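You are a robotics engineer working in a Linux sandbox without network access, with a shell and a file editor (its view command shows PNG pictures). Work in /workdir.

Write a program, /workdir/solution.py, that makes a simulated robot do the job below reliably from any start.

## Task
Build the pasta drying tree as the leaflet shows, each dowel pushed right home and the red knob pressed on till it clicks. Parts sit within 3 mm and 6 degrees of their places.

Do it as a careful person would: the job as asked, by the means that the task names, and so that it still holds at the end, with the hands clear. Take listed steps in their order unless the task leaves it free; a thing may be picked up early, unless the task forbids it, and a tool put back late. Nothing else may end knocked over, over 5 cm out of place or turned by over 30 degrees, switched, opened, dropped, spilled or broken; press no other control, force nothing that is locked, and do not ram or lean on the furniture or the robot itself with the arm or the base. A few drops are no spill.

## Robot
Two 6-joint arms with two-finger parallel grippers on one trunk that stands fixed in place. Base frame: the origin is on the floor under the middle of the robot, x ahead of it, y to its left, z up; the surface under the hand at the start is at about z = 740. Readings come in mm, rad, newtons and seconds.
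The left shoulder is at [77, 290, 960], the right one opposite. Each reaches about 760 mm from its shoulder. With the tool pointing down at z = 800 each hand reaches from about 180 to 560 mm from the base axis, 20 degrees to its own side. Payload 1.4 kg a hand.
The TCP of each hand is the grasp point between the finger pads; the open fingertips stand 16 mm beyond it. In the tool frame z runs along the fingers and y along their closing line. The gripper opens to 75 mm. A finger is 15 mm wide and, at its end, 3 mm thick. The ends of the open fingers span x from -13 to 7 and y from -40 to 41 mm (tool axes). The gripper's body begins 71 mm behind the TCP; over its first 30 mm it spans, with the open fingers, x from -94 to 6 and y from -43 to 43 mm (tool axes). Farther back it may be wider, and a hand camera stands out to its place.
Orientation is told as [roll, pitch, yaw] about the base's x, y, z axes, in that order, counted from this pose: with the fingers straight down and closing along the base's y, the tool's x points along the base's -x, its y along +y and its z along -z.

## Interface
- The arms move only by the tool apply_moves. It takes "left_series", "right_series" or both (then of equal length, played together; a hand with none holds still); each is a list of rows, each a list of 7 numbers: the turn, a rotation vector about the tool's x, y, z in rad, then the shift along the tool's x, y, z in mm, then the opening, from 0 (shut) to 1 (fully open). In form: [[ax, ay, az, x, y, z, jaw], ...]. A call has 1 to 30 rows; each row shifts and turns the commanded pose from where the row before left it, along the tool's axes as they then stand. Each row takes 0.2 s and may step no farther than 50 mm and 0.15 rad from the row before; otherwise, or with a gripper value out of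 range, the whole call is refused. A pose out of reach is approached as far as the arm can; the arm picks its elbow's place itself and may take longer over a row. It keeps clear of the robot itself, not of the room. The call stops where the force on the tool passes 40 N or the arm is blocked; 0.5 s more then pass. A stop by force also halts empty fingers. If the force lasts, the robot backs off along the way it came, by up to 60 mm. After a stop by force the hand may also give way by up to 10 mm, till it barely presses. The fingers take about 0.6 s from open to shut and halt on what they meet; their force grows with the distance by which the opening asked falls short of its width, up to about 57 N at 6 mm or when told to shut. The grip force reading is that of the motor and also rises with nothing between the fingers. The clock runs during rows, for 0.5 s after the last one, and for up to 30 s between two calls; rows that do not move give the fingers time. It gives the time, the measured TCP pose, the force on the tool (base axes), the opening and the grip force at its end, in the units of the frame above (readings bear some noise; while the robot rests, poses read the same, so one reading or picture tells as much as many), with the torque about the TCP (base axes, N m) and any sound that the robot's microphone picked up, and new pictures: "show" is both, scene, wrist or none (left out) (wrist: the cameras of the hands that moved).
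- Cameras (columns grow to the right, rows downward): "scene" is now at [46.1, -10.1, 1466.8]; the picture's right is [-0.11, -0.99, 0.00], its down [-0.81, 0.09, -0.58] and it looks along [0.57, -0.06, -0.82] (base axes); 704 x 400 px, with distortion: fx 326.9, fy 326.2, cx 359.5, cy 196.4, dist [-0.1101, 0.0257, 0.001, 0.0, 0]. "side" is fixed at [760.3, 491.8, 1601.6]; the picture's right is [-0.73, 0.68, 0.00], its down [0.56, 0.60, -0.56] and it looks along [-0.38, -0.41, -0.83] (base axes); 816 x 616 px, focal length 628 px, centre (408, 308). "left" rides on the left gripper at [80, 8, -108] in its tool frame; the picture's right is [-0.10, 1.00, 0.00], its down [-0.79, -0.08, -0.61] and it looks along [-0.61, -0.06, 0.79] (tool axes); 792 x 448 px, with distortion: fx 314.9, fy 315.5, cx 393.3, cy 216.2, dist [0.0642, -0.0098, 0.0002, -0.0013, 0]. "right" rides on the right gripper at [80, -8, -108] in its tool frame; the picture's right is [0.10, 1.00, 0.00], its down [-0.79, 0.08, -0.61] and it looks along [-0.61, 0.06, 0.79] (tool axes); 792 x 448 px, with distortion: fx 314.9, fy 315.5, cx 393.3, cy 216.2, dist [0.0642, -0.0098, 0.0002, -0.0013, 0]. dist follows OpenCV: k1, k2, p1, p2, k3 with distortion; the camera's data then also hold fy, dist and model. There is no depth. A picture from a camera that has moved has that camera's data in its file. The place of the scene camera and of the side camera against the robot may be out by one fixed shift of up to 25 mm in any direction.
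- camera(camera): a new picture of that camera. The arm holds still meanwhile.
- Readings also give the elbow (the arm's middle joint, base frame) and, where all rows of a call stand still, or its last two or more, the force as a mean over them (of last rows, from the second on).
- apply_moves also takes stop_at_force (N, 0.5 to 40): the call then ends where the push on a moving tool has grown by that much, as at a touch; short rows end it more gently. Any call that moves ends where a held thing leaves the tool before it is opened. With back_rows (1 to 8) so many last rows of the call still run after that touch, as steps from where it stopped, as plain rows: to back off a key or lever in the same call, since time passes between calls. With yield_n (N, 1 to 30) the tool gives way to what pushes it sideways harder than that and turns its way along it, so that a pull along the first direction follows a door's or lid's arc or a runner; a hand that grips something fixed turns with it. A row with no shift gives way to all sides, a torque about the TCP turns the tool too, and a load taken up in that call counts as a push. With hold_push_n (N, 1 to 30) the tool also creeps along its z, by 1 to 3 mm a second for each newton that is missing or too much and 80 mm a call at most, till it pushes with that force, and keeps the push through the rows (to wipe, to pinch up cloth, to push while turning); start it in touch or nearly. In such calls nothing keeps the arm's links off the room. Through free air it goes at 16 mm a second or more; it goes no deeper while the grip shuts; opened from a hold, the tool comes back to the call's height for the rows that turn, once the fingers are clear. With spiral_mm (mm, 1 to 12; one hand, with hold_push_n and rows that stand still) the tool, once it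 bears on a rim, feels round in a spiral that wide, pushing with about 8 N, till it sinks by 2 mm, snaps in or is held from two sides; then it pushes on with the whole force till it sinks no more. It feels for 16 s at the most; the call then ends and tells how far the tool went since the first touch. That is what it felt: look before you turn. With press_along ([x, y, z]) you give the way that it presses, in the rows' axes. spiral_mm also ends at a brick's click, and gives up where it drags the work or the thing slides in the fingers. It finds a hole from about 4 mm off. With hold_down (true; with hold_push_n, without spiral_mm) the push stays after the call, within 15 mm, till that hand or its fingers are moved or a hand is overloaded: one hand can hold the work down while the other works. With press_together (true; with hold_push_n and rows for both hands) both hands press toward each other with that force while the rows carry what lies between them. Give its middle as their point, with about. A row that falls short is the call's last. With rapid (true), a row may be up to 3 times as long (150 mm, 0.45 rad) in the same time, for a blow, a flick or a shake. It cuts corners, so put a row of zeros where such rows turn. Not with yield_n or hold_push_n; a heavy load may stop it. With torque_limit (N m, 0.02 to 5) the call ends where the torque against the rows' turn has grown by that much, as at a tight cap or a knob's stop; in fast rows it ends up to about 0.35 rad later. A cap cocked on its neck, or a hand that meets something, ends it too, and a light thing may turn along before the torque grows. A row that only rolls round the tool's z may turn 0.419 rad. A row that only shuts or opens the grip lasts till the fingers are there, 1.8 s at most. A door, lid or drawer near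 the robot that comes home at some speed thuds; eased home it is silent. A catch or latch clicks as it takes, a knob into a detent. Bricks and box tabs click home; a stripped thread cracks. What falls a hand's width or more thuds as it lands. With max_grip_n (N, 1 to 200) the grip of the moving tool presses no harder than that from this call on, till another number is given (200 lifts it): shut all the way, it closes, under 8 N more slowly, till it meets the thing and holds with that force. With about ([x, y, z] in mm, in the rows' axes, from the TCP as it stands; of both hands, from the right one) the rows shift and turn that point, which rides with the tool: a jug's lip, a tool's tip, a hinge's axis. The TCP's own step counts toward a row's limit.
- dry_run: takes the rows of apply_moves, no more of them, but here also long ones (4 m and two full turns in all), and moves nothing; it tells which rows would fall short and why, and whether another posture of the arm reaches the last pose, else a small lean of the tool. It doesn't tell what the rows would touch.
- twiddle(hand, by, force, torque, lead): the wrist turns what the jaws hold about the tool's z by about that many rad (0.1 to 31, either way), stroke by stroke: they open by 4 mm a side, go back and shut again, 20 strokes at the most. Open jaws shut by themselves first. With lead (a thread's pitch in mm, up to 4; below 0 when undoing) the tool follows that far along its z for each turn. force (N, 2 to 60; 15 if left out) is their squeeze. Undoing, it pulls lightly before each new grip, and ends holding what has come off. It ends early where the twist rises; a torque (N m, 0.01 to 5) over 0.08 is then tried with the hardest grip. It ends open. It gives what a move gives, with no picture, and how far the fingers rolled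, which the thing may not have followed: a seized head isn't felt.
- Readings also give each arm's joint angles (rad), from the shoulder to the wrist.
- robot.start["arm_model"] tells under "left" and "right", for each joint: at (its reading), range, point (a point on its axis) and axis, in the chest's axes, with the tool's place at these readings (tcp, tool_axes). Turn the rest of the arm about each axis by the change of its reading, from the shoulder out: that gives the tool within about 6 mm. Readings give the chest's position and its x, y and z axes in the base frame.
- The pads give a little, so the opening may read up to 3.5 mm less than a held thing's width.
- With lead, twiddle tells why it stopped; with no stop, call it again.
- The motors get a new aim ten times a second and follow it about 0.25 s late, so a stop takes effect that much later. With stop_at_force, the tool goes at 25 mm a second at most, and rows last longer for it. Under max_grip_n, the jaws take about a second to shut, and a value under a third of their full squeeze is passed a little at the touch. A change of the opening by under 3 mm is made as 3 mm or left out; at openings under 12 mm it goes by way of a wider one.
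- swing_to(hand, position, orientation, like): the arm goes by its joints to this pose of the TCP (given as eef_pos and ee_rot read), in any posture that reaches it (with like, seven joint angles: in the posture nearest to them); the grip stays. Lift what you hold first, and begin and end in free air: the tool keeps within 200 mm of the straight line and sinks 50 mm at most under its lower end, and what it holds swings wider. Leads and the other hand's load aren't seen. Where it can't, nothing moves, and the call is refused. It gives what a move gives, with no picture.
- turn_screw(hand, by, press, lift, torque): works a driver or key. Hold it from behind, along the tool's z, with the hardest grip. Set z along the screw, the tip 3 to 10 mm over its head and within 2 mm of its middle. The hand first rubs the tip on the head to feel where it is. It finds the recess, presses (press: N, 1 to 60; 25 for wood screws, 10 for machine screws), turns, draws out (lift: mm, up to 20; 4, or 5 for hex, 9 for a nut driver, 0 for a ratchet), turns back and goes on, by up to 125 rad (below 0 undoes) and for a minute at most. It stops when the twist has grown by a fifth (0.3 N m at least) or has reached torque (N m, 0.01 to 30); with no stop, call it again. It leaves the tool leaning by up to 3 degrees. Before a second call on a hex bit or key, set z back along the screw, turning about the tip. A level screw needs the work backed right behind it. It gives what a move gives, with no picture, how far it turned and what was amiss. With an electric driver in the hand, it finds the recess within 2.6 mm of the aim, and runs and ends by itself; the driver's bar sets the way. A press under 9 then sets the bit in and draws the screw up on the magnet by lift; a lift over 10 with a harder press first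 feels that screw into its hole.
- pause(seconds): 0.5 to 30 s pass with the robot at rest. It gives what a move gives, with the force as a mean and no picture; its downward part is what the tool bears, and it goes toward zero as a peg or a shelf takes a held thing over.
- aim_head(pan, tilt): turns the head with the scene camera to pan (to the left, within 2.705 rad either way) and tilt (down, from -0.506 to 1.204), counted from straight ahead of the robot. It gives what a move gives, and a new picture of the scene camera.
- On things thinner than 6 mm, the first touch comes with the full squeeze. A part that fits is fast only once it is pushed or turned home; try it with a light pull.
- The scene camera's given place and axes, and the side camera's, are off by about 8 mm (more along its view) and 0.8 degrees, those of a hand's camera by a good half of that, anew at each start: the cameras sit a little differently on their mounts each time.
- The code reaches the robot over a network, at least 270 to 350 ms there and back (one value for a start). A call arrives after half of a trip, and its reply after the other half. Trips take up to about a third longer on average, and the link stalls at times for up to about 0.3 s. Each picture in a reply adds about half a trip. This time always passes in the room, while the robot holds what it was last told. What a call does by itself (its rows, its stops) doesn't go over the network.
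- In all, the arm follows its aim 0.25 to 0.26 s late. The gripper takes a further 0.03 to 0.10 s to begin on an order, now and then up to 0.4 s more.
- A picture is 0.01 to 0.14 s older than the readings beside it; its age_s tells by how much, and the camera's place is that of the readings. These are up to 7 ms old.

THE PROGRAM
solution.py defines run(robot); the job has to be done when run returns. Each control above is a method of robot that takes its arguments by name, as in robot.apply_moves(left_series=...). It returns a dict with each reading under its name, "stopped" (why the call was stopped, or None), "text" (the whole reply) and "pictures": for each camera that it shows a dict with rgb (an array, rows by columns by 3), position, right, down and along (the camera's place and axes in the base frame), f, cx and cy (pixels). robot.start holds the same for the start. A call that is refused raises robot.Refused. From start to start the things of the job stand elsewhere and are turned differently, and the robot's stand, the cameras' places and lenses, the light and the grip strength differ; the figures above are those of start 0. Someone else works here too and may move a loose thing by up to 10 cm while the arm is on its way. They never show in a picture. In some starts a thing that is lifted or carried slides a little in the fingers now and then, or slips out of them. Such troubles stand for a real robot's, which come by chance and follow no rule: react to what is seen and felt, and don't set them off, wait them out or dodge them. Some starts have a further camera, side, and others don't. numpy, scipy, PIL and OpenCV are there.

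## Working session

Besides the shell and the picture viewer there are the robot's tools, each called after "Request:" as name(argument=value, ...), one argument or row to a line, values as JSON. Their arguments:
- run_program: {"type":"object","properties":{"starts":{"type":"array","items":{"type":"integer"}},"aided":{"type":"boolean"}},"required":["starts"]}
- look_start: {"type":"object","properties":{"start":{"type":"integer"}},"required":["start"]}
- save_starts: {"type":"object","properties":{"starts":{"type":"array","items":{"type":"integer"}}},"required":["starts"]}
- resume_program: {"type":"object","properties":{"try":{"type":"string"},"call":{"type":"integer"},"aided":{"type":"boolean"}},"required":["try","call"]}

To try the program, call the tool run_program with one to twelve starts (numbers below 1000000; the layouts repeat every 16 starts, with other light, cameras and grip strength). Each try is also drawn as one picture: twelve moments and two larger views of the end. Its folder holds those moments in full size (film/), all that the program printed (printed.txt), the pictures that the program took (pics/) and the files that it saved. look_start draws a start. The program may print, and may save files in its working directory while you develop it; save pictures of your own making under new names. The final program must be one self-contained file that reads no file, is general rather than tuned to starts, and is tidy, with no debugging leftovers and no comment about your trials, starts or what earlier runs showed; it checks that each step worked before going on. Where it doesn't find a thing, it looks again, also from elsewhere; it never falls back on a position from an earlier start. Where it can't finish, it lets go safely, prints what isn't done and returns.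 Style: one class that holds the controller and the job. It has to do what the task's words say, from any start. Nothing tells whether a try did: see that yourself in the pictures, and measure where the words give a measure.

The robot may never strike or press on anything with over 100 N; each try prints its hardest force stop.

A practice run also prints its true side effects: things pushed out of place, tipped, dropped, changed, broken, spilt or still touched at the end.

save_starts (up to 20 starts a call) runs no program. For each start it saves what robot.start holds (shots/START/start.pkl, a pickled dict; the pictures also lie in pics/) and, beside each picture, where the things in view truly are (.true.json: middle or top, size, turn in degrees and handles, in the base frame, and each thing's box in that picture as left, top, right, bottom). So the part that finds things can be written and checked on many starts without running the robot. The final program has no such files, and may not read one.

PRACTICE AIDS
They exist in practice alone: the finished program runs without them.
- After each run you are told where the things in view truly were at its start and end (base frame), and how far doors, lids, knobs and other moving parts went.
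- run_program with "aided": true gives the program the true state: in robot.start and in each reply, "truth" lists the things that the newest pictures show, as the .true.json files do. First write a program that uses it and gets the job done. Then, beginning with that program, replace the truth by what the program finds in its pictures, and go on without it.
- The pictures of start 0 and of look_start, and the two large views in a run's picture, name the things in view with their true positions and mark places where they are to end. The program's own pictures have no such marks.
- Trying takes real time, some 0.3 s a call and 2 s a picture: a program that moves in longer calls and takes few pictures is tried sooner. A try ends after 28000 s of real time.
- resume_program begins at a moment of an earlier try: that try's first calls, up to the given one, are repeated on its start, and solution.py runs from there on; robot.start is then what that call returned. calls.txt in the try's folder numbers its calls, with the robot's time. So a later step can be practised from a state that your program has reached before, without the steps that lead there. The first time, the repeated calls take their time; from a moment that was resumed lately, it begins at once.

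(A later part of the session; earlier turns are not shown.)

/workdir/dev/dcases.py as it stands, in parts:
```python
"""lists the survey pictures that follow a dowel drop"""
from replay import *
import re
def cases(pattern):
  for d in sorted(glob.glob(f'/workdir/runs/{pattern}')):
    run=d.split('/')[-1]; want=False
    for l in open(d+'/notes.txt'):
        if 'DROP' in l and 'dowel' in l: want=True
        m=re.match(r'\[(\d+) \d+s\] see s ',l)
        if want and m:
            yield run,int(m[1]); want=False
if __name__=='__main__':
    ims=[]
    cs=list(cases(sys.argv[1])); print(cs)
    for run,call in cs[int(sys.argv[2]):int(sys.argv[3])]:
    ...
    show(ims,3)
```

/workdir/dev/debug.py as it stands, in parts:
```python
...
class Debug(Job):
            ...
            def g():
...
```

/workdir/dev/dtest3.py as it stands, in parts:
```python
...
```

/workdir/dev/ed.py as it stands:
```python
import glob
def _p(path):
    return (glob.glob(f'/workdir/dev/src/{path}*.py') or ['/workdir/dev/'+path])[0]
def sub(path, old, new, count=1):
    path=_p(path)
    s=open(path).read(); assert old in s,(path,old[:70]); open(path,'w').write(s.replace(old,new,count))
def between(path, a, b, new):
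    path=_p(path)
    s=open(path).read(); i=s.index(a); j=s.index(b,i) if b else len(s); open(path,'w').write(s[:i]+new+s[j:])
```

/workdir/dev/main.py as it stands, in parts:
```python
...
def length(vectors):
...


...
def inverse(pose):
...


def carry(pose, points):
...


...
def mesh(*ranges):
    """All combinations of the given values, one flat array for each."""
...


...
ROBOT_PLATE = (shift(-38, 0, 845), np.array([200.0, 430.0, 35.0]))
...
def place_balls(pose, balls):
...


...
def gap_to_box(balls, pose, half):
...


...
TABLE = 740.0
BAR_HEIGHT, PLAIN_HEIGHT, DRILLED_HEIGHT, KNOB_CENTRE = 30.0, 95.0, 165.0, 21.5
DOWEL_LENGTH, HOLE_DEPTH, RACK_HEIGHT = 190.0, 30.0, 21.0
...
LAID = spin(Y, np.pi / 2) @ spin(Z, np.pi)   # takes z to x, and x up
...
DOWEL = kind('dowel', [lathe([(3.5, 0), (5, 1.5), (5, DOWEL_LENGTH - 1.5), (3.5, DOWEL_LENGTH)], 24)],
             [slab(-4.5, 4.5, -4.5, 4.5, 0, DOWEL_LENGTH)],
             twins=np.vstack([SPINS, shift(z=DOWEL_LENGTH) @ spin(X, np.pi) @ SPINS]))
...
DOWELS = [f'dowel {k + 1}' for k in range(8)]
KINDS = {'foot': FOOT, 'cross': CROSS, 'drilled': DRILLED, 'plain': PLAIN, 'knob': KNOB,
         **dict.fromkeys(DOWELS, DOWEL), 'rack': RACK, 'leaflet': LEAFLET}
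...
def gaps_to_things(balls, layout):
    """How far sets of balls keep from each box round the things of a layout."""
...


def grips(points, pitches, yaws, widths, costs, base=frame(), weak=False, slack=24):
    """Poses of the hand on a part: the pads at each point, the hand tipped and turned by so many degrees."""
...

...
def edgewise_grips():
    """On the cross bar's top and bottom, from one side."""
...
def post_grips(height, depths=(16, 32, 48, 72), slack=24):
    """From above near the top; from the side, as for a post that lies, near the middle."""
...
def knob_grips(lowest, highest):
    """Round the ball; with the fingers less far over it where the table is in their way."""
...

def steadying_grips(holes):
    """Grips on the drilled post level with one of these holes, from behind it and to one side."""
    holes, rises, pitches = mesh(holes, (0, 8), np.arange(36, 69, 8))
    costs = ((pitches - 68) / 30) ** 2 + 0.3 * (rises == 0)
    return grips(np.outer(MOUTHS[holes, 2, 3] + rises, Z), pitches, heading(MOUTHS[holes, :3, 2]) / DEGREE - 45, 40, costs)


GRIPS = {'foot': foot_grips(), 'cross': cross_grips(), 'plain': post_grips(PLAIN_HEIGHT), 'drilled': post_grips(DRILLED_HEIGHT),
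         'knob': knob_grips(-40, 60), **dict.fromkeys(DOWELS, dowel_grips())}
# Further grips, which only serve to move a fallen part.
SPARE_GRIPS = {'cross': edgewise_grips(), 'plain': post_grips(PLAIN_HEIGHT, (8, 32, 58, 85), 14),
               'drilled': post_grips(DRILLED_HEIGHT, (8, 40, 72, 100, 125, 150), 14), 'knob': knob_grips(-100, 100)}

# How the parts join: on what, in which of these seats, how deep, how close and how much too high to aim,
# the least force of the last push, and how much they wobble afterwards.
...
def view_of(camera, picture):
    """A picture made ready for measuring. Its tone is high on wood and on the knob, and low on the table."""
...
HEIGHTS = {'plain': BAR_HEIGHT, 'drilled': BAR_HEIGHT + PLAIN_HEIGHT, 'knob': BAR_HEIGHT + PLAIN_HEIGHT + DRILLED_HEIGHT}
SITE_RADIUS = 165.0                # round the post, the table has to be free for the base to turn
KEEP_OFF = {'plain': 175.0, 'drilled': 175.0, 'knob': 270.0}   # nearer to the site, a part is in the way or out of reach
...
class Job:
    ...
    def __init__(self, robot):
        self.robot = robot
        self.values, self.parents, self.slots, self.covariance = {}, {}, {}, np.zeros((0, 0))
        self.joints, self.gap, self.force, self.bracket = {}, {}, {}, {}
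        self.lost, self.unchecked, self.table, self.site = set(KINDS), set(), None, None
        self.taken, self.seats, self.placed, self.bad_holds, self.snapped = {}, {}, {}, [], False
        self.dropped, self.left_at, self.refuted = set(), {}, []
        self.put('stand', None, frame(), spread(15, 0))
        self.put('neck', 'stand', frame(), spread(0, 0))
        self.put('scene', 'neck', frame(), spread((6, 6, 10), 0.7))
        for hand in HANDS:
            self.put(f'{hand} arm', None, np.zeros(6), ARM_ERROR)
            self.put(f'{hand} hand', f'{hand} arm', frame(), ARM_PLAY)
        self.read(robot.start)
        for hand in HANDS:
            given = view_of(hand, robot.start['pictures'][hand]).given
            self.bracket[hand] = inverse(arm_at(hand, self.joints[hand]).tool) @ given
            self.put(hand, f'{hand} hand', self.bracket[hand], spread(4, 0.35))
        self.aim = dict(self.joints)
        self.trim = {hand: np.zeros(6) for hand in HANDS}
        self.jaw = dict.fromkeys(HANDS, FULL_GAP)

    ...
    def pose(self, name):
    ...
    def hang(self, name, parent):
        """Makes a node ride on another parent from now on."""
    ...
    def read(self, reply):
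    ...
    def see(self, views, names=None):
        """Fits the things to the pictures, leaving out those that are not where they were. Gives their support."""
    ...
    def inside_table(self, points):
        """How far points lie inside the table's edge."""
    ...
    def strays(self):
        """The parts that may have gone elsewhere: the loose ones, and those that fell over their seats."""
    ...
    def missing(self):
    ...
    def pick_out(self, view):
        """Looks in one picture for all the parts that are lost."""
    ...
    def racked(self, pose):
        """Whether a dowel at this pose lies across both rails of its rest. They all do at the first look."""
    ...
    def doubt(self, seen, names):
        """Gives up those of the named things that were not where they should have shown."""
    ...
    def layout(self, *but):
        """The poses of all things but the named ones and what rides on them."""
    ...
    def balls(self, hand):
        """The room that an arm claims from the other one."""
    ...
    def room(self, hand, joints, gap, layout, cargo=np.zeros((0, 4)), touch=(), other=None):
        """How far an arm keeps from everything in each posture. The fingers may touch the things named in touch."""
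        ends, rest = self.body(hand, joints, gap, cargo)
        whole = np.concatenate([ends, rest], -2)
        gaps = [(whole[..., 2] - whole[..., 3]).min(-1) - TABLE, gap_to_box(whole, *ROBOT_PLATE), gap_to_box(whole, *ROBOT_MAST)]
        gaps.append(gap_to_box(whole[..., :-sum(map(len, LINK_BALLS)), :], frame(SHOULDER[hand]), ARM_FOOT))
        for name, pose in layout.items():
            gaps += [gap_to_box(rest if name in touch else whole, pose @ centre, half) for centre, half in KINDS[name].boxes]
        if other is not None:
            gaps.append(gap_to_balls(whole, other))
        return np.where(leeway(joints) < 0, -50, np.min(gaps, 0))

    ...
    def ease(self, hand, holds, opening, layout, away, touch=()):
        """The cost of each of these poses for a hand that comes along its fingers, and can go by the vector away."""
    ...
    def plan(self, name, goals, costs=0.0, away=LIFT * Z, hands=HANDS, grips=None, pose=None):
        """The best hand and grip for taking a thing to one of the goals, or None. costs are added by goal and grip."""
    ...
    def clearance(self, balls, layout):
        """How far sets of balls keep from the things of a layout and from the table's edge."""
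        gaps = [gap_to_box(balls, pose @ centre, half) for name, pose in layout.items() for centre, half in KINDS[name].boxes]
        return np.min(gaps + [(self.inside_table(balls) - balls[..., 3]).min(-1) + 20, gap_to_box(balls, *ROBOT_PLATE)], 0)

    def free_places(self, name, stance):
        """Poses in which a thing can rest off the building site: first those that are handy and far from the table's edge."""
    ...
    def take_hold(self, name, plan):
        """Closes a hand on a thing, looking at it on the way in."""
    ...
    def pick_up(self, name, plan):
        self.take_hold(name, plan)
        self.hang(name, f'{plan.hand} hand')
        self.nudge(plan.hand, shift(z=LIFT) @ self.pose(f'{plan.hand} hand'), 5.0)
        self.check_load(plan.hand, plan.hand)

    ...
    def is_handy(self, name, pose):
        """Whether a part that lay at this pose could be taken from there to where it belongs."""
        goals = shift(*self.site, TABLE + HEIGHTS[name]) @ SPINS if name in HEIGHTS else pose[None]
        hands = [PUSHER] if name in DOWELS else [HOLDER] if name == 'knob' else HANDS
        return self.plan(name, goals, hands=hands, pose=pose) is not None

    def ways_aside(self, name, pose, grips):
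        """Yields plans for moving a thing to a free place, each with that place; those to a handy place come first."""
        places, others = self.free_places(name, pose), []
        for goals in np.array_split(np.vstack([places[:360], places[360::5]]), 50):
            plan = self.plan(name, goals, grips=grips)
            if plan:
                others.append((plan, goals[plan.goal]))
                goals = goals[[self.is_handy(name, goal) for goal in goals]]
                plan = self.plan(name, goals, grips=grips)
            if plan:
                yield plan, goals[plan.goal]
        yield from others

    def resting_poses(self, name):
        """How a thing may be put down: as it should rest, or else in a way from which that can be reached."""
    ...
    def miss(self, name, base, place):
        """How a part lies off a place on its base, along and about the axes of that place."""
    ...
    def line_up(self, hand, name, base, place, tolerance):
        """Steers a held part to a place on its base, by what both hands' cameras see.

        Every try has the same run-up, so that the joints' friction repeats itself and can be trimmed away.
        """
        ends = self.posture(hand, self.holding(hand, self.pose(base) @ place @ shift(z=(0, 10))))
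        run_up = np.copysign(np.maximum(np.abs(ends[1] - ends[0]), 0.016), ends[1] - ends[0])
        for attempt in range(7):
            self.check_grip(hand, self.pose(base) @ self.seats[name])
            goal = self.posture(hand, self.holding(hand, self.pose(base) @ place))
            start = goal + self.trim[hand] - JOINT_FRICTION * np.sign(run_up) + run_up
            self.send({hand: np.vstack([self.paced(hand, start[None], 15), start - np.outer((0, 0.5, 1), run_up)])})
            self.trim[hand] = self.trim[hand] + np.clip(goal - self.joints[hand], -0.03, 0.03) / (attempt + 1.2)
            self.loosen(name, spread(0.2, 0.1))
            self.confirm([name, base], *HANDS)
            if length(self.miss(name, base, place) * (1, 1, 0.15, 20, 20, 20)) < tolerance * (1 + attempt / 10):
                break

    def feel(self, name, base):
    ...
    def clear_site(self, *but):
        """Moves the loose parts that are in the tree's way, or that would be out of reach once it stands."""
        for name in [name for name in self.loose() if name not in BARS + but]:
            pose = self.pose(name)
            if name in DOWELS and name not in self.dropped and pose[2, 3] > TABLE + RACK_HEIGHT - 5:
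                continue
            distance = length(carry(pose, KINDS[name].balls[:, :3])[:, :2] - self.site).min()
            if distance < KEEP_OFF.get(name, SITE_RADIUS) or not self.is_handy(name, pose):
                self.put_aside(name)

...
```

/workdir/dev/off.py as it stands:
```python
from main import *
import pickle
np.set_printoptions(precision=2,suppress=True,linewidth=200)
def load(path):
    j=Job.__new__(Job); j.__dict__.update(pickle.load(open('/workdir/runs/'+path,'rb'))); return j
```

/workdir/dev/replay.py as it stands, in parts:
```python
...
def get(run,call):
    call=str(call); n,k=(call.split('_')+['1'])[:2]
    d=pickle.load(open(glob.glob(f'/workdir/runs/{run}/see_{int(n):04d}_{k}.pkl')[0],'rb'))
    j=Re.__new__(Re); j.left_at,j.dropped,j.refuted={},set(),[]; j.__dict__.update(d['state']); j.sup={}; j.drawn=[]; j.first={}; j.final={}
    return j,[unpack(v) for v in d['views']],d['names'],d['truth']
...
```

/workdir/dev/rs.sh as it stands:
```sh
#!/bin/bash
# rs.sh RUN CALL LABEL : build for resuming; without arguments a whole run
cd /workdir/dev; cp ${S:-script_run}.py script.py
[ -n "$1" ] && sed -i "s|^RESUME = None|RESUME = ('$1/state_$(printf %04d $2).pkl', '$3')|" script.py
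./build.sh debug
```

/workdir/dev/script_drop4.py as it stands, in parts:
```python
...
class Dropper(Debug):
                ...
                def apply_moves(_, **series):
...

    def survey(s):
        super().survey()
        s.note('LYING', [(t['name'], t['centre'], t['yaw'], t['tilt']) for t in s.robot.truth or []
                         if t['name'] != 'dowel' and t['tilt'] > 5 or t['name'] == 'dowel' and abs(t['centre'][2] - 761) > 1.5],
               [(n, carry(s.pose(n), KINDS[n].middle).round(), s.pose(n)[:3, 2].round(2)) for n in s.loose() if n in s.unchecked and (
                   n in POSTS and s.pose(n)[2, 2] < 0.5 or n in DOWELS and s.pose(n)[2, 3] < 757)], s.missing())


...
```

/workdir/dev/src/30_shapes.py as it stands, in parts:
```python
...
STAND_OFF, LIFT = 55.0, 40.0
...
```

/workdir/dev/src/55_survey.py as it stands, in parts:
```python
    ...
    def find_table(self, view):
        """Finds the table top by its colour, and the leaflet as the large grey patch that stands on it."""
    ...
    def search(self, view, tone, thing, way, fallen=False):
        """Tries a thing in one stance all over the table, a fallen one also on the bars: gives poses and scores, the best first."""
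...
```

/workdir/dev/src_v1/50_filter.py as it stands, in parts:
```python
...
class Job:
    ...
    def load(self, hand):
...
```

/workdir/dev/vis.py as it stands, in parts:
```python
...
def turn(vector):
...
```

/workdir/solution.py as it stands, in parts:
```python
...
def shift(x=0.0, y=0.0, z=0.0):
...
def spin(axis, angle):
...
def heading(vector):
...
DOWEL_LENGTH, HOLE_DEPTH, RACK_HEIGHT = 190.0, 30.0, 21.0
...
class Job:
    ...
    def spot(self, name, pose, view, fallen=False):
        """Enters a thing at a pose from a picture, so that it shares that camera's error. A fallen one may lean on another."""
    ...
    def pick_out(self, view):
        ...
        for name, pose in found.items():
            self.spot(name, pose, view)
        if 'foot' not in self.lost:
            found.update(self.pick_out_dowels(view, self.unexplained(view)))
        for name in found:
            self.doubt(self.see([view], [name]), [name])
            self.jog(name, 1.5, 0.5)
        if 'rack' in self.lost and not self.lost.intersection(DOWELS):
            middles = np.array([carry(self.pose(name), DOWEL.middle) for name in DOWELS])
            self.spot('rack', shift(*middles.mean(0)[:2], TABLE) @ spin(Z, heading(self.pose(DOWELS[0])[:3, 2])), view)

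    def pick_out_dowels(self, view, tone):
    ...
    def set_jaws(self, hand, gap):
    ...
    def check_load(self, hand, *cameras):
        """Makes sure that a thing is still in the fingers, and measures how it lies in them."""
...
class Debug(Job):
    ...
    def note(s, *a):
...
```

```bash
cd /workdir/dev; python3 - <<'EOF'
from ed import *
sub('75','''        gaps = [gap_to_box(balls, pose @ centre, half) for name, pose in layout.items() for centre, half in KINDS[name].boxes]
        return np.min(gaps + [(self.inside_table(balls) - balls[..., 3]).min(-1) + 20, gap_to_box(balls, *ROBOT_PLATE)], 0)
''','''        edge = (self.inside_table(balls) - balls[..., 3]).min(-1) + 20
        return np.min([edge, gap_to_box(balls, *ROBOT_PLATE), *gaps_to_things(balls, layout)], 0)
''')
sub('60','''        for name, pose in layout.items():
            gaps += [gap_to_box(rest if name in touch else whole, pose @ centre, half) for centre, half in KINDS[name].boxes]
''','''        for name, pose in layout.items():
            gaps += gaps_to_things(rest if name in touch else whole, {name: pose})
''')
sub('30','''def steadying_grips(holes):''','''def spare_dowel_grips():
    places, heights, pitches = mesh((20, 55, 95, 135, 170), (2, 6, 9), np.arange(-30, 46, 15))
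    costs = ((pitches - 10) / 40) ** 2 + ((places - 95) / 60) ** 2 + heights / 5
    return grips(np.c_[places, 0 * places, heights], pitches, 180, 10, costs, inverse(LAID), slack=16)


def steadying_grips(holes):''')
sub('30',''''knob': knob_grips(-100, 100)}''',''''knob': knob_grips(-100, 100),
               **dict.fromkeys(DOWELS, spare_dowel_grips())}''')
sub('50','''self.dropped, self.left_at, self.refuted = set(), {}, []''','''self.dropped, self.left_at, self.refuted, self.origins = set(), {}, [], {}''')
sub('75','''        self.take_hold(name, plan)
        self.hang(name, f'{plan.hand} hand')
        self.nudge''','''        self.take_hold(name, plan)
        self.origins.setdefault(name, self.pose(name))
        self.hang(name, f'{plan.hand} hand')
        self.nudge''')
sub('75','''    def ways_aside(self, name, pose, grips):
        """Yields plans for moving a thing to a free place, each with that place; those to a handy place come first."""
        places, others = self.free_places(name, pose), []
        for goals in np.array_split(np.vstack([places[:360], places[360::5]]), 50):
''','''    def berths(self, name):
        """For a dowel, the free places on its rest from which one has been taken before."""
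        poses = np.reshape([pose for other, pose in self.origins.items() if name in DOWELS and other in DOWELS], (-1, 4, 4))
        return poses[self.clearance(place_balls(poses, DOWEL.balls), self.layout(name, 'rack')) > 15]

    def ways_aside(self, name, pose, grips):
        """Yields plans for moving a thing to a free place, each with that place; those to a handy place come first."""
        places, others = self.free_places(name, pose), []
        for goals in [self.berths(name), *np.array_split(np.vstack([places[:360], places[360::5]]), 50)]:
''')
sub('85','''            if name in DOWELS and name not in self.dropped and pose[2, 3] > TABLE + RACK_HEIGHT - 5:
                continue
            distance = length(carry(pose, KINDS[name].balls[:, :3])[:, :2] - self.site).min()
            if distance < KEEP_OFF.get(name, SITE_RADIUS) or not self.is_handy(name, pose):
''','''            if name in DOWELS and self.racked(pose):
                continue
            distance = length(carry(pose, KINDS[name].balls[:, :3])[:, :2] - self.site).min()
            if distance < KEEP_OFF.get(name, SITE_RADIUS) or name in self.dropped.intersection(DOWELS) or not self.is_handy(name, pose):
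''')
EOF
cat src/[1-8]*.py > main.py; grep -n "def put_aside" -A12 src/75_carry.py; sed -n 1,200p /workdir/runs/044_start46/notes.txt | tail -5;  awk '/DROP/{f=1} f' /workdir/runs/044_start46/notes.txt | cut -c1-200 | head -70
```

```text
173:    def put_aside(self, name):
174-        """Moves a thing to a free place, and rights it as far as it can."""
175-        self.make_sure(name)
176-        for pose in self.resting_poses(name):
177-            for grips in filter(None, (GRIPS[name], SPARE_GRIPS.get(name))):
178-                for plan, place in self.ways_aside(name, pose, grips):
179-                    self.pick_up(name, plan)
180-                    return self.set_down(plan.hand, place)
181-        self.tow(name)
182-
183-    def hooks(self, hand, name, end):
184-        """The best way for a fingertip to get behind one end of a bar and draw it towards the site: its cost and poses."""
185-        pose, (centre, half) = self.pose(name), KINDS[name].boxes[0]
[196 324s] miss drilled [0.2 0.1 1.5] [-0.2 -0.1 -0. ]
[196 324s] true [  0.  -1. 123.] z[865.0, 1042.0] yaw179.0 tilt0
[196 324s] DONE the drilled post True 153s real 42s cpu 228MB
[196 324s] STEP dowel 1
[196 324s] CHECKPOINT dowel 1
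[348 579s] DROP dowel [458. 349. 852.] 0.0
[348 579s] FAIL dowel 2 RuntimeError('test drop') travel:2202 < bring:1802 < bring:2206 < mount:1810 < add_dowel:1891
[348 579s] CHECKPOINT failed
[354 588s] see r d1=100 d2=78 d3=89 d4=97 d5=100 d8=96 drilled=100  0.4s
[357 600s] see s cross=99 d1=100 d2=100 d3=100 d4=100 d5=94 d6=100 d8=100 drilled=83 foot=70 knob=88 plain=90  0.6s
[358 604s] see s cross=100 d1=100 d2=100 d3=100 d4=100 d5=96 d6=100 d8=100 drilled=90 foot=48 knob=79 plain=89  0.6s
[359 607s] see s cross=98 d1=98 d2=100 d3=98 d4=100 d5=96 d6=95 d8=100 drilled=91 foot=97 knob=97 plain=91  0.7s
[362 614s] see r cross=97 d6=100 drilled=90 foot=100 knob=100 plain=88  0.6s
[365 621s] see l cross=96 d1=62 d2=65 d3=65 d4=86 d5=90 d6=97 d8=100 drilled=100 foot=100 plain=84  0.9s
[365 621s] see l d7=99  0.1s
[366 626s] LYING [('dowel', [491.0, 2.0, 908.0], 57.0, 15), ('dowel', [456.0, 407.0, 759.0], -103.0, 68)] [] []
[368 629s] see l d1=89 d2=89 d3=97 d4=96 d5=99 d7=98 d8=100  0.7s
[368 629s] see l d7=45  0.2s
[370 635s] see r cross=100 d1=62 d2=79 d3=90 d4=97 d5=96 d6=100 d7=46 d8=62 drilled=64 foot=100 plain=86  0.5s
[370 635s] GRIP drilled right p68 [-0.  5. 70.] cost 0.5
[373 642s] see r d1=100 d2=80 d3=84 d4=84 d5=100 d7=33 d8=98 drilled=100 MISSED d7 1.0s
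[375 646s] see r d2=73 d3=91 d4=91 d5=98 d7=45 d8=97 drilled=98  0.6s
[379 652s] miss right hand [-0.7 -0.6  0.1] [ 0.3 -0.1 -0.1]
[380 653s] gap 39.8
[381 653s] see r d2=74 d3=70 d4=98 d5=99 d7=77 d8=96 drilled=100  0.6s
[381 653s] GRIP dowel 7 left p50@179 cost 4.8
[383 659s] see l d1=77 d2=100 d3=97 d4=97 d5=100 d7=55 d8=100  0.6s
[385 662s] see l d1=97 d2=89 d3=95 d4=73 d5=100 d7=29 d8=100 MISSED d7 0.7s
[385 662s] see l d7=100  0.1s
[389 669s] miss left hand [-0.4 -2.8  0.6] [ 0.4 -0.  -0.3]
[390 670s] gap 8.8
[393 674s] see l d1=92 d2=88 d3=72 d4=85 d5=72 d8=31 MISSED d8 0.5s
[393 674s] refit dowel 7 0.94 merit 71 86 82 82 51 76 27 59 2.4s
[393 674s] SLID dowel 7 [26.7 -5.8  3.8] [ 0.5 -7.  -0.3] 0.57
[397 686s] see lr cross=91 d2=54 d3=38 d4=47 d5=18 d6=68 d8=5 drilled=99 foot=100 knob=98 plain=96 MISSED d3 d5 d8 1.5s
[397 686s] refit dowel 7 0.99 merit 76 0.2s
[397 686s] SLID dowel 7 [ 1.4 -4.4  8. ] [-1.9  1.1  0.2] 0.99
[397 686s] miss dowel 7 [-1.  -0.5 71.9] [-1.6  1.7 -0.8]
[400 691s] see lr cross=91 d2=59 d3=21 d4=36 d5=9 d6=100 d8=5 drilled=95 foot=100 knob=99 plain=80 MISSED d3 d4 d5 d8 2.9s
[400 691s] refit dowel 7 0.91 merit 47 79 79 79 79 78 38 37 5.2s
[400 691s] SLID dowel 7 [18.7 -1.6 13.2] [-0.3 -7.5 -0.3] 0.40
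[400 691s] miss dowel 7 [-3.7  2.3 34.5] [ 1.  -3.1  0.8]
[403 698s] see lr cross=90 d1=100 d2=38 d3=73 d4=56 d5=5 d6=84 d8=6 drilled=80 foot=99 knob=100 plain=67 MISSED d2 d5 d8 1.9s
[403 698s] refit dowel 7 0.99 merit 40 55 58 87 55 87 30 39 2.6s
[403 698s] SLID dowel 7 [23.3  7.7  2.2] [ 2.4 -9.   0. ] 0.52
[403 698s] miss dowel 7 [-1.7  6.8 31.6] [ 5.9 -3.7  0.8]
[406 706s] see lr cross=95 d1=73 d2=41 d3=78 d4=74 d5=39 d6=100 d8=6 drilled=92 foot=97 plain=100 MISSED d2 d5 d8 4.4s
[406 706s] refit dowel 7 0.96 merit 41 75 86 87 78 86 86 44 3.3s
[406 706s] SLID dowel 7 [18.8  2.3  2.8] [ 0.7 -6.9  0.2] 0.42
[406 706s] miss dowel 7 [-0.7  5.1 30.5] [ 3.4 -1.4 -0.2]
[409 714s] see lr cross=93 d1=71 d2=36 d3=71 d4=71 d5=41 d6=100 d8=13 drilled=82 foot=99 MISSED d2 d5 d8 1.3s
[409 714s] refit dowel 7 0.95 merit 41 74 78 82 78 81 82 53 2.1s
[409 714s] SLID dowel 7 [17.2 -1.6  1.3] [-0.6 -6.5 -1.5] 0.75
[409 714s] miss dowel 7 [-3.9  0.7 28.1] [ 0.8 -0.  -1.1]
[412 721s] see lr cross=94 d1=63 d2=33 d3=83 d4=68 d5=19 d6=100 d8=19 drilled=97 foot=96 MISSED d2 d5 d8 1.2s
[412 721s] refit dowel 7 0.97 merit 43 74 82 77 82 82 76 77 3.3s
[412 721s] SLID dowel 7 [11.8 -6.4  0.4] [-2.  -4.5  0.6] 0.94
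[412 721s] miss dowel 7 [-5.3 -6.9 26.6] [-0.7  1.6  1.4]
[415 728s] see lr cross=100 d1=70 d2=41 d3=39 d4=68 d5=30 d6=100 d8=4 drilled=98 foot=86 MISSED d2 d3 d5 d8 2.4s
[415 728s] refit dowel 7 0.96 merit 53 69 80 79 79 81 74 41 2.1s
[415 728s] SLID dowel 7 [10.   0.1  0.3] [ 0.  -3.8  0.7] 0.49
[415 728s] miss dowel 7 [-5.1 -7.5 25.8] [0.7 1.7 2.1]
[418 735s] see lr cross=80 d1=71 d2=60 d3=48 d4=69 d5=22 d6=100 d8=6 drilled=98 foot=83 MISSED d5 d8 1.3s
[418 735s] refit dowel 7 0.95 merit 58 75 80 80 80 81 74 80 2.3s
[418 735s] SLID dowel 7 [ 7.3 -0.3  0.2] [-0.1 -2.8  1. ] 0.95
[418 735s] miss dowel 7 [-4.6 -7.1 25.3] [0.3 2.4 2.4]
[418 735s] miss dowel 7 [-4.5 -7.1 61.3] [0.3 2.4 2.4]
[420 745s] lean right 4 felt -9 err 0.10 left 4 felt -12 err 0.21
[422 745s] see lr cross=100 d1=57 d2=47 d3=67 d4=71 d5=37 d6=100 d8=37 drilled=98 foot=85 MISSED d5 d8 1.2s
[422 745s] refit dowel 7 0.94 merit 55 84 85 86 86 85 79 79 2.4s
[422 745s] SLID dowel 7 [11.9  0.2  0.6] [ 0.1 -4.5  0.4] 0.86
[422 745s] miss dowel 7 [ -8.5 -13.   58.4] [4.9 0.9 2.4]
[422 745s] true r 142.8 tilt 129 post [465.0, -96.0, 954.0] 2
[426 754s] see lr cross=80 d1=60 d2=53 d3=77 d4=40 d5=35 d6=100 d8=32 drilled=96 foot=84 MISSED d4 d5 d8 1.1s
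[426 754s] refit dowel 7 0.93 merit 56 81 82 83 83 82 70 46 2.8s
```

```bash
cd /workdir/dev; cat > t12.py <<'EOF'
import glob,re,numpy as np
out=[]
for f in sorted(glob.glob('/workdir/runs/04[0-4]_*/notes.txt')):
    L=open(f).read().split('\n'); last=[]
    for l in L:
        m=re.search(r'miss (cross|plain|drilled|knob|dowel \d) \[(.*?)\] \[(.*?)\]',l)
        if m: last.append((m[1],np.array(m[2].split(),float),np.array(m[3].split(),float)))
        if re.search(r'lean .*(left|right) 4 felt',l) and last:
            n,a,b=last[-1]; out.append((np.hypot(*a[:2]),np.hypot(*b[:2]),n,f.split('/')[-2],l[:12])); last=[]
out.sort(reverse=True); print(len(out))
for o in out[:14]: print(o)
EOF
python3 t12.py
```

```text
136
(np.float64(8.405950273467004), np.float64(2.4186773244895647), 'dowel 7', '044_start46', '[420 745s] l')
(np.float64(1.7204650534085253), np.float64(0.223606797749979), 'dowel 6', '044_start46', '[289 485s] l')
(np.float64(1.5297058540778354), np.float64(0.223606797749979), 'knob', '041_start11', '[602 1067s] ')
(np.float64(1.503329637837291), np.float64(0.2), 'knob', '041_start11', '[361 665s] l')
(np.float64(1.4317821063276353), np.float64(0.2), 'dowel 2', '044_start39', '[507 1036s] ')
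(np.float64(1.414213562373095), np.float64(0.1414213562373095), 'plain', '040_start0', '[179 368s] l')
(np.float64(1.4), np.float64(0.4), 'cross', '044_start38', '[87 161s] le')
(np.float64(1.392838827718412), np.float64(0.6), 'cross', '041_start10', '[164 343s] l')
(np.float64(1.3341664064126335), np.float64(0.223606797749979), 'knob', '041_start11', '[457 828s] l')
(np.float64(1.3038404810405297), np.float64(0.2), 'cross', '044_start43', '[137 267s] l')
(np.float64(1.3038404810405297), np.float64(0.1), 'dowel 8', '044_start40', '[233 442s] l')
(np.float64(1.2806248474865698), np.float64(0.2), 'drilled', '044_start38', '[174 307s] l')
(np.float64(1.2649110640673518), np.float64(0.223606797749979), 'drilled', '044_start41', '[306 616s] l')
(np.float64(1.2041594578792296), np.float64(0.282842712474619), 'cross', '040_start13', '[138 308s] l')
```

```bash
cd /workdir/dev; python3 - <<'EOF'
from ed import *
between('30','# Further grips, which only serve','# How the parts join','''# The grips that serve to move a part aside, also one that has fallen: the sets are tried in turn.
MOVING_GRIPS = {'foot': [GRIPS['foot']], 'cross': [GRIPS['cross'], edgewise_grips()],
                'plain': [GRIPS['plain'], post_grips(PLAIN_HEIGHT, (8, 32, 58, 85), 14)],
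                'drilled': [GRIPS['drilled'], post_grips(DRILLED_HEIGHT, (8, 40, 72, 100, 125, 150), 14)],
                'knob': [GRIPS['knob'], knob_grips(-100, 100)], **dict.fromkeys(DOWELS, [loose_dowel_grips()])}

''')
sub('30','def spare_dowel_grips():\n','def loose_dowel_grips():\n    """Anywhere along a dowel, best at its middle."""\n')
sub('75','for grips in filter(None, (GRIPS[name], SPARE_GRIPS.get(name))):','for grips in MOVING_GRIPS[name]:')
sub('80','''            if length(self.miss(name, base, place) * (1, 1, 0.15, 20, 20, 20)) < tolerance * (1 + attempt / 10):
                break
''','''            miss = self.miss(name, base, place)
            if length(miss * (1, 1, 0.15, 20, 20, 20)) < tolerance * (1 + attempt / 10):
                return
        if length(miss[:2]) > 3:
            raise RuntimeError(f'the {KINDS[name].label} cannot be lined up')
''')
EOF
grep -n SPARE *.py src/*.py | grep -v "^main.py\|^solution" | head; cat src/[1-8]*.py > main.py
cat > dtest4.py <<'EOF'
from dtest3 import *
for run,call in cases(sys.argv[1]):
    j,v,n,t=get(run,call); v=v[0]; j.doubt(j.see([v]),j.strays()); miss=j.missing(); t0=time.time()
    j.pick_out(v); j.taken={}
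    f=sorted(glob.glob(f'/workdir/runs/{run}/see_*_1.pkl')); j0,_,_,_=get(run,f[8][-10:-6])
    gone=[n for n in DOWELS if n in j.placed or n in j.dropped]
    j.origins={}
    for n in gone:
        P=j0.pose(n); c=[P@tw for tw in DOWEL.twins]; j.origins[n]=max(c,key=lambda p:p[2,0]+p[1,2])
    for n in miss:
        if n in j.lost or j.racked(j.pose(n)): continue
        t0=time.time(); B=j.berths(n)
        got=next(j.ways_aside(n,j.resting_poses(n)[0],MOVING_GRIPS[n][0]),None)
        if got:
            plan,place=got; g=plan.grip
            print(run,call,n,len(B),plan.hand,f'p{np.degrees(np.arcsin(-g[2,2])):.0f}@{g[2,3]:.0f} h{g[0,3]:.0f} cost {plan.cost:.1f}',carry(place,DOWEL.middle).round(),f'{time.time()-t0:.1f}s')
        else: print(run,call,n,len(B),'none',f'{time.time()-t0:.1f}s')
EOF
python3 dtest4.py '044_*'
```

```text
t5.py:11:        for g,grips in enumerate((GRIPS[n],SPARE_GRIPS[n])):
t6.py:4:    for G in (GRIPS[n],SPARE_GRIPS[n]):
044_start32 414 dowel 7 3 left p15@96 h7 cost 1.7 [278. 248. 761.] 0.6s
044_start33 282 dowel 7 2 left p-15@134 h7 cost 3.4 [336. 372. 761.] 0.5s
044_start33 455 dowel 5 3 left p0@135 h7 cost 3.1 [376. 372. 761.] 0.7s
044_start35 253 dowel 3 2 left p-15@94 h14 cost 3.8 [430. 243. 761.] 8.9s
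044_start37 308 dowel 5 2 left p15@56 h7 cost 2.5 [258. 276. 761.] 0.5s
044_start37 413 dowel 7 3 left p15@136 h7 cost 3.2 [338. 276. 761.] 0.7s
044_start38 278 dowel 7 2 left p0@95 h7 cost 1.8 [379. 150. 761.] 0.6s
044_start39 345 dowel 2 0 left p0@95 h14 cost 3.2 [380. 160. 745.] 1.3s
044_start39 567 dowel 6 0 left p0@95 h14 cost 2.8 [380. 160. 745.] 1.2s
044_start40 283 dowel 6 2 left p0@95 h14 cost 3.0 [380. 220. 745.] 1.5s
044_start40 425 dowel 7 3 left p15@96 h14 cost 2.7 [380. 190. 745.] 2.0s
044_start41 566 dowel 6 3 left p15@96 h14 cost 2.7 [440. 220. 745.] 1.6s
044_start43 381 dowel 6 2 left p0@95 h14 cost 3.1 [350. 220. 745.] 1.8s
044_start44 319 dowel 4 2 left p0@95 h14 cost 2.7 [380. 190. 745.] 1.2s
044_start44 419 dowel 5 4 left p15@96 h14 cost 2.7 [380. 190. 745.] 2.2s
044_start46 357 dowel 7 1 left p0@135 h14 cost 4.0 [470. 250. 745.] 1.3s
```

```bash
cd /workdir/dev; cat > dtest5.py <<'EOF'
from dtest3 import *
run,call='044_start43',381
j,v,n,t=get(run,call); v=v[0]; j.doubt(j.see([v]),j.strays()); miss=j.missing(); t0=time.time()
j.pick_out(v); j.taken={}
f=sorted(glob.glob(f'/workdir/runs/{run}/see_*_1.pkl')); j0,_,_,_=get(run,f[8][-10:-6])
gone=[n for n in DOWELS if n in j.placed or n in j.dropped]
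j.origins={}
for n in gone:
    P=j0.pose(n); c=[P@tw for tw in DOWEL.twins]; j.origins[n]=max(c,key=lambda p:p[2,0]+p[1,2])
n=miss[0]; B=j.berths(n); G=MOVING_GRIPS[n][0]
print(B, j.pose('rack'))
for b in B:
    print(j.is_handy(n,b), j.ease('left',b@G.poses,G.opening,j.layout(n),LIFT*Z).round(1))
print(j.ease('left',(j.pose(n)@DOWEL.twins)[:,None]@G.poses,G.opening,j.layout(),LIFT*Z,[n]).min(0).round(1))
EOF
python3 dtest5.py
```

```text
[[[  0.     0.94   0.35 299.29]
  [  0.    -0.35   0.94 331.49]
  [  1.    -0.    -0.   761.  ]
  [  0.     0.     0.     1.  ]]

 [[  0.     0.94   0.35 337.27]
  [  0.    -0.35   0.94 317.03]
  [  1.    -0.    -0.   760.98]
  [  0.     0.     0.     1.  ]]] [[  0.34  -0.94  -0.   457.31]
 [  0.94   0.34   0.   376.7 ]
 [ -0.    -0.     1.   740.  ]
 [  0.     0.     0.     1.  ]]
False [inf inf inf inf inf inf inf inf inf inf inf inf inf inf inf inf inf inf inf 3.  inf inf inf inf inf 2.6 inf inf inf inf 1.8 2.4 inf inf inf inf 3.4 inf inf inf inf inf 3.  inf inf inf inf inf 2.8
 inf inf inf inf inf inf inf inf inf inf inf inf inf inf inf inf inf inf inf inf inf inf inf inf inf inf inf inf inf inf inf inf inf inf inf inf inf inf inf inf inf]
False [inf inf inf inf inf inf inf inf inf inf inf inf inf inf inf inf inf inf inf 2.3 inf inf inf inf inf 2.  inf inf inf inf 1.7 1.9 inf inf inf inf 2.7 inf inf inf inf inf 2.6 inf inf inf inf inf 2.4
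 inf inf inf inf inf inf inf inf inf inf inf inf inf inf inf inf inf inf inf inf inf inf inf inf inf inf inf inf inf inf inf inf inf inf inf inf inf inf inf inf inf]
[inf inf 0.7 0.6 0.6 inf inf inf 0.3 0.4 0.4 0.7 inf inf 0.1 0.1 0.1 0.4 inf 0.8 0.7 0.8 0.8 inf inf 0.6 0.5 0.6 0.5 0.7 inf 0.4 0.3 0.3 0.2 0.4 inf inf inf inf inf 1.2 inf 0.7 0.8 0.8 0.8 0.8 inf
 0.4 0.5 0.5 0.5 0.5 inf inf inf inf inf inf inf 0.8 0.9 0.9 0.9 1.1 1.7 0.5 0.6 0.6 0.6 0.7 1.2 0.6 0.6 0.8 1.  1.1 0.8 0.4 0.4 0.6 0.7 0.8 0.6 0.2 0.3 0.3 0.5 0.6]
```

```bash
cd /workdir/dev; python3 - <<'EOF'
from ed import *
between('75','    def berths(','            plan = self.plan(name, goals, grips=grips)\n            if plan:\n                others','''    def berths(self, name):
        """For a dowel, its poses in the free places on its rest from which one has been taken before."""
        poses = np.reshape([pose for other, pose in self.origins.items() if name in DOWELS and other in DOWELS], (-1, 4, 4))
        poses = poses[self.clearance(place_balls(poses, DOWEL.balls), self.layout(name, 'rack')) > 15]
        return (poses[:, None] @ DOWEL.twins).reshape(-1, 4, 4)

    def ways_aside(self, name, pose, grips):
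        """Yields plans for moving a thing to a free place, each with that place; those to a handy place come first."""
        berths = self.berths(name)
        plan = self.plan(name, berths, grips=grips) if len(berths) else None
        if plan:
            yield plan, berths[plan.goal]
        places, others = self.free_places(name, pose), []
        for goals in np.array_split(np.vstack([places[:360], places[360::5]]), 50):
''')
sub('75',"if name in HEIGHTS else pose[None]","if name in HEIGHTS else pose @ KINDS[name].twins")
EOF
cat src/[1-8]*.py > main.py;python3 dtest4.py '044_*'
```

```text
044_start32 414 dowel 7 144 left p15@96 h7 cost 1.7 [278. 248. 761.] 0.3s
044_start33 282 dowel 7 96 left p0@135 h7 cost 2.7 [296. 373. 761.] 0.3s
044_start33 455 dowel 5 144 left p0@135 h7 cost 2.3 [296. 373. 761.] 0.3s
044_start35 253 dowel 3 96 left p0@95 h14 cost 3.0 [395. 263. 761.] 0.2s
044_start37 308 dowel 5 96 right p30@138 h6 cost 2.5 [258. 276. 761.] 0.3s
044_start37 413 dowel 7 144 left p15@136 h7 cost 3.2 [338. 276. 761.] 0.2s
044_start38 278 dowel 7 96 left p0@95 h7 cost 1.8 [379. 150. 761.] 0.4s
044_start39 345 dowel 2 0 left p0@95 h14 cost 3.2 [380. 160. 745.] 1.1s
044_start39 567 dowel 6 0 left p0@95 h14 cost 2.8 [380. 160. 745.] 1.5s
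044_start40 283 dowel 6 96 left p0@95 h11 cost 2.3 [257. 418. 761.] 0.2s
044_start40 425 dowel 7 144 left p0@95 h7 cost 1.3 [257. 418. 761.] 0.3s
044_start41 566 dowel 6 144 left p0@95 h7 cost 1.4 [385. 411. 761.] 0.3s
044_start43 381 dowel 6 96 left p0@55 h7 cost 2.3 [333. 420. 761.] 0.2s
044_start44 319 dowel 4 96 left p0@95 h7 cost 1.4 [284. 432. 761.] 0.2s
044_start44 419 dowel 5 192 left p0@95 h7 cost 1.3 [284. 432. 761.] 0.3s
044_start46 357 dowel 7 48 left p15@136 h11 cost 3.7 [368. 467. 761.] 0.1s
```

```bash
cd /workdir/dev; python3 - <<'EOF'
from ed import *
sub('55','''            middles = np.array([carry(self.pose(name), DOWEL.middle) for name in DOWELS])
            self.spot('rack', shift(*middles.mean(0)[:2], TABLE) @ spin(Z, heading(self.pose(DOWELS[0])[:3, 2])), view)
''','''            poses = np.array([self.origins.get(name, self.pose(name)) for name in DOWELS])
            self.spot('rack', shift(*carry(poses, DOWEL.middle).mean(0)[:2], TABLE) @ spin(Z, heading(poses[0, :3, 2])), view)
''')
sub('script_drop4.py','''    def survey(s):''','''    def check_load(s, hand, *cameras):
        done, name = s.__dict__.setdefault('drops', []), s.taken[hand].name
        if name in DOWELS and len(s.placed) == 6 and 'lift' not in done:
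            done.append('lift')
            s.robot.apply_moves(**{f'{hand}_series': [[0] * 6 + [min(1, (s.gap[hand] + 4) / 75)]] * 4})
            s.set_jaws(hand, 0.0)
            s.note('DROP at lift', name, s.pose(f'{hand} hand')[:3, 3].round(), s.gap[hand])
        super().check_load(hand, *cameras)

    def inspect(s, name):
        super().inspect(name)
        if name in DOWELS and s.robot.truth:
            P = s.pose(name); m = carry(P, DOWEL.middle)
            ref = min((e for e in s.robot.truth if e['name'] == 'dowel'), key=lambda e: length(m - e['centre']))
            s.note('INSPECTED', name, (m - ref['centre']).round(), 'ends', np.sort([P[2, 3], carry(P, DOWEL_LENGTH * Z)[2]]).round(), ref['foot_top_z'], s.racked(P))

    def survey(s):''')
EOF
sed -i "s/self.left_at,j.dropped/XX/; s/j.left_at,j.dropped,j.refuted={},set(),\[\]/j.left_at,j.dropped,j.refuted,j.origins={},set(),[],{}/" replay.py
S=script_drop4 ./rs.sh; python3 -c "import ast;ast.parse(open('/workdir/solution.py').read())"; python3 survey_test.py 0 1 2 3 4 5 6 7 8 9 10 11 12 13 14 15; cat fk.sh; df -h /workdir | tail -1; du -sh /workdir/runs
```

```text
0 lost ['dowel 5', 'dowel 6', 'dowel 7', 'dowel 8', 'rack'] ['plain off 771', 'drilled off 153'] 5s
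1 lost ['cross', 'dowel 7', 'dowel 8', 'rack'] ['drilled off 946'] 6s
2 lost ['dowel 4', 'dowel 5', 'dowel 6', 'dowel 7', 'dowel 8', 'foot', 'rack'] ['cross off 770'] 4s
3 lost ['dowel 7', 'dowel 8', 'rack'] ['foot off 123', 'cross off 119', 'drilled off 451'] 7s
4 lost [] [] 6s
5 lost ['dowel 4', 'dowel 5', 'dowel 6', 'dowel 7', 'dowel 8', 'rack'] ['plain off 449', 'drilled off 231'] 7s
6 lost ['dowel 7', 'dowel 8', 'plain', 'rack'] ['drilled off 421'] 7s
7 lost ['dowel 8', 'rack'] ['foot off 423', 'cross off 384', 'plain off 37', 'drilled off 39', 'knob off 49'] 8s
8 lost [] [] 7s
9 lost ['cross', 'dowel 5', 'dowel 6', 'dowel 7', 'dowel 8', 'rack'] ['plain off 611', 'drilled off 331'] 21s
10 lost ['cross', 'dowel 1', 'dowel 2', 'dowel 3', 'dowel 4', 'dowel 5', 'dowel 6', 'dowel 7', 'dowel 8', 'foot', 'rack'] [] 5s
11 lost ['cross', 'dowel 6', 'dowel 7', 'dowel 8', 'knob', 'rack'] ['foot off 277'] 5s
12 lost ['cross', 'knob'] [] 6s
13 lost [] [] 5s
14 lost ['dowel 5', 'dowel 6', 'dowel 7', 'dowel 8', 'knob', 'rack'] ['plain off 613', 'drilled off 611'] 5s
15 lost ['dowel 5', 'dowel 6', 'dowel 7', 'dowel 8', 'knob', 'rack'] ['foot off 216', 'cross off 500', 'plain off 531'] 5s
#!/bin/bash
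export OMP_NUM_THREADS=1 OPENBLAS_NUM_THREADS=1
echo "$@" | tr ' ' '\n' | xargs -P2 -n1 timeout 280 python3 fake.py | grep -v '^Not done' | sort -n
/dev/vda        252G   13G   69G  16% /
9.4G	/workdir/runs
```

```bash
cd /workdir/dev; cat > t13.py <<'EOF'
from replay import *
import json
from PIL import Image
x,y=np.meshgrid(np.arange(100,1100,10.),np.arange(-900,900,10.))
f=sorted(glob.glob('/workdir/runs/044_start32/see_*_1.pkl'))[0]
for d in sorted(glob.glob(f'/workdir/runs/{sys.argv[1]}')):
    p=sorted(glob.glob(d+'/pics/*_scene.png'))[1]; pic=json.load(open(p[:-3]+'json')); pic['rgb']=np.array(Image.open(p).convert('RGB'))
    j,v,n,t=get('044_start32',f[-10:-6]); j.lost=set(KINDS); view=view_of('scene',pic); j.values['neck']=view.given
    j.find_table(view); ins=j.inside_table(np.stack([x,y],-1))>0; j.pick_out(view)
    print(d[-8:],np.ptp(x[ins]),np.ptp(y[ins]),ins.sum(),sorted(j.lost))
EOF
python3 t13.py '039_*'; rm -rf /workdir/runs/04[0-2]_*/film
```

```text
start100 710.0 1200.0 8255 []
start101 690.0 1210.0 8536 []
start102 700.0 1200.0 8029 []
start103 700.0 1220.0 8689 []
start104 700.0 1210.0 8110 []
start105 690.0 1200.0 8234 []
start106 710.0 1220.0 8217 []
start107 690.0 1190.0 7997 []
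start108 700.0 1230.0 8745 []
start109 760.0 1210.0 8686 []
start110 710.0 1220.0 8271 []
start111 710.0 1240.0 8508 ['knob']
```

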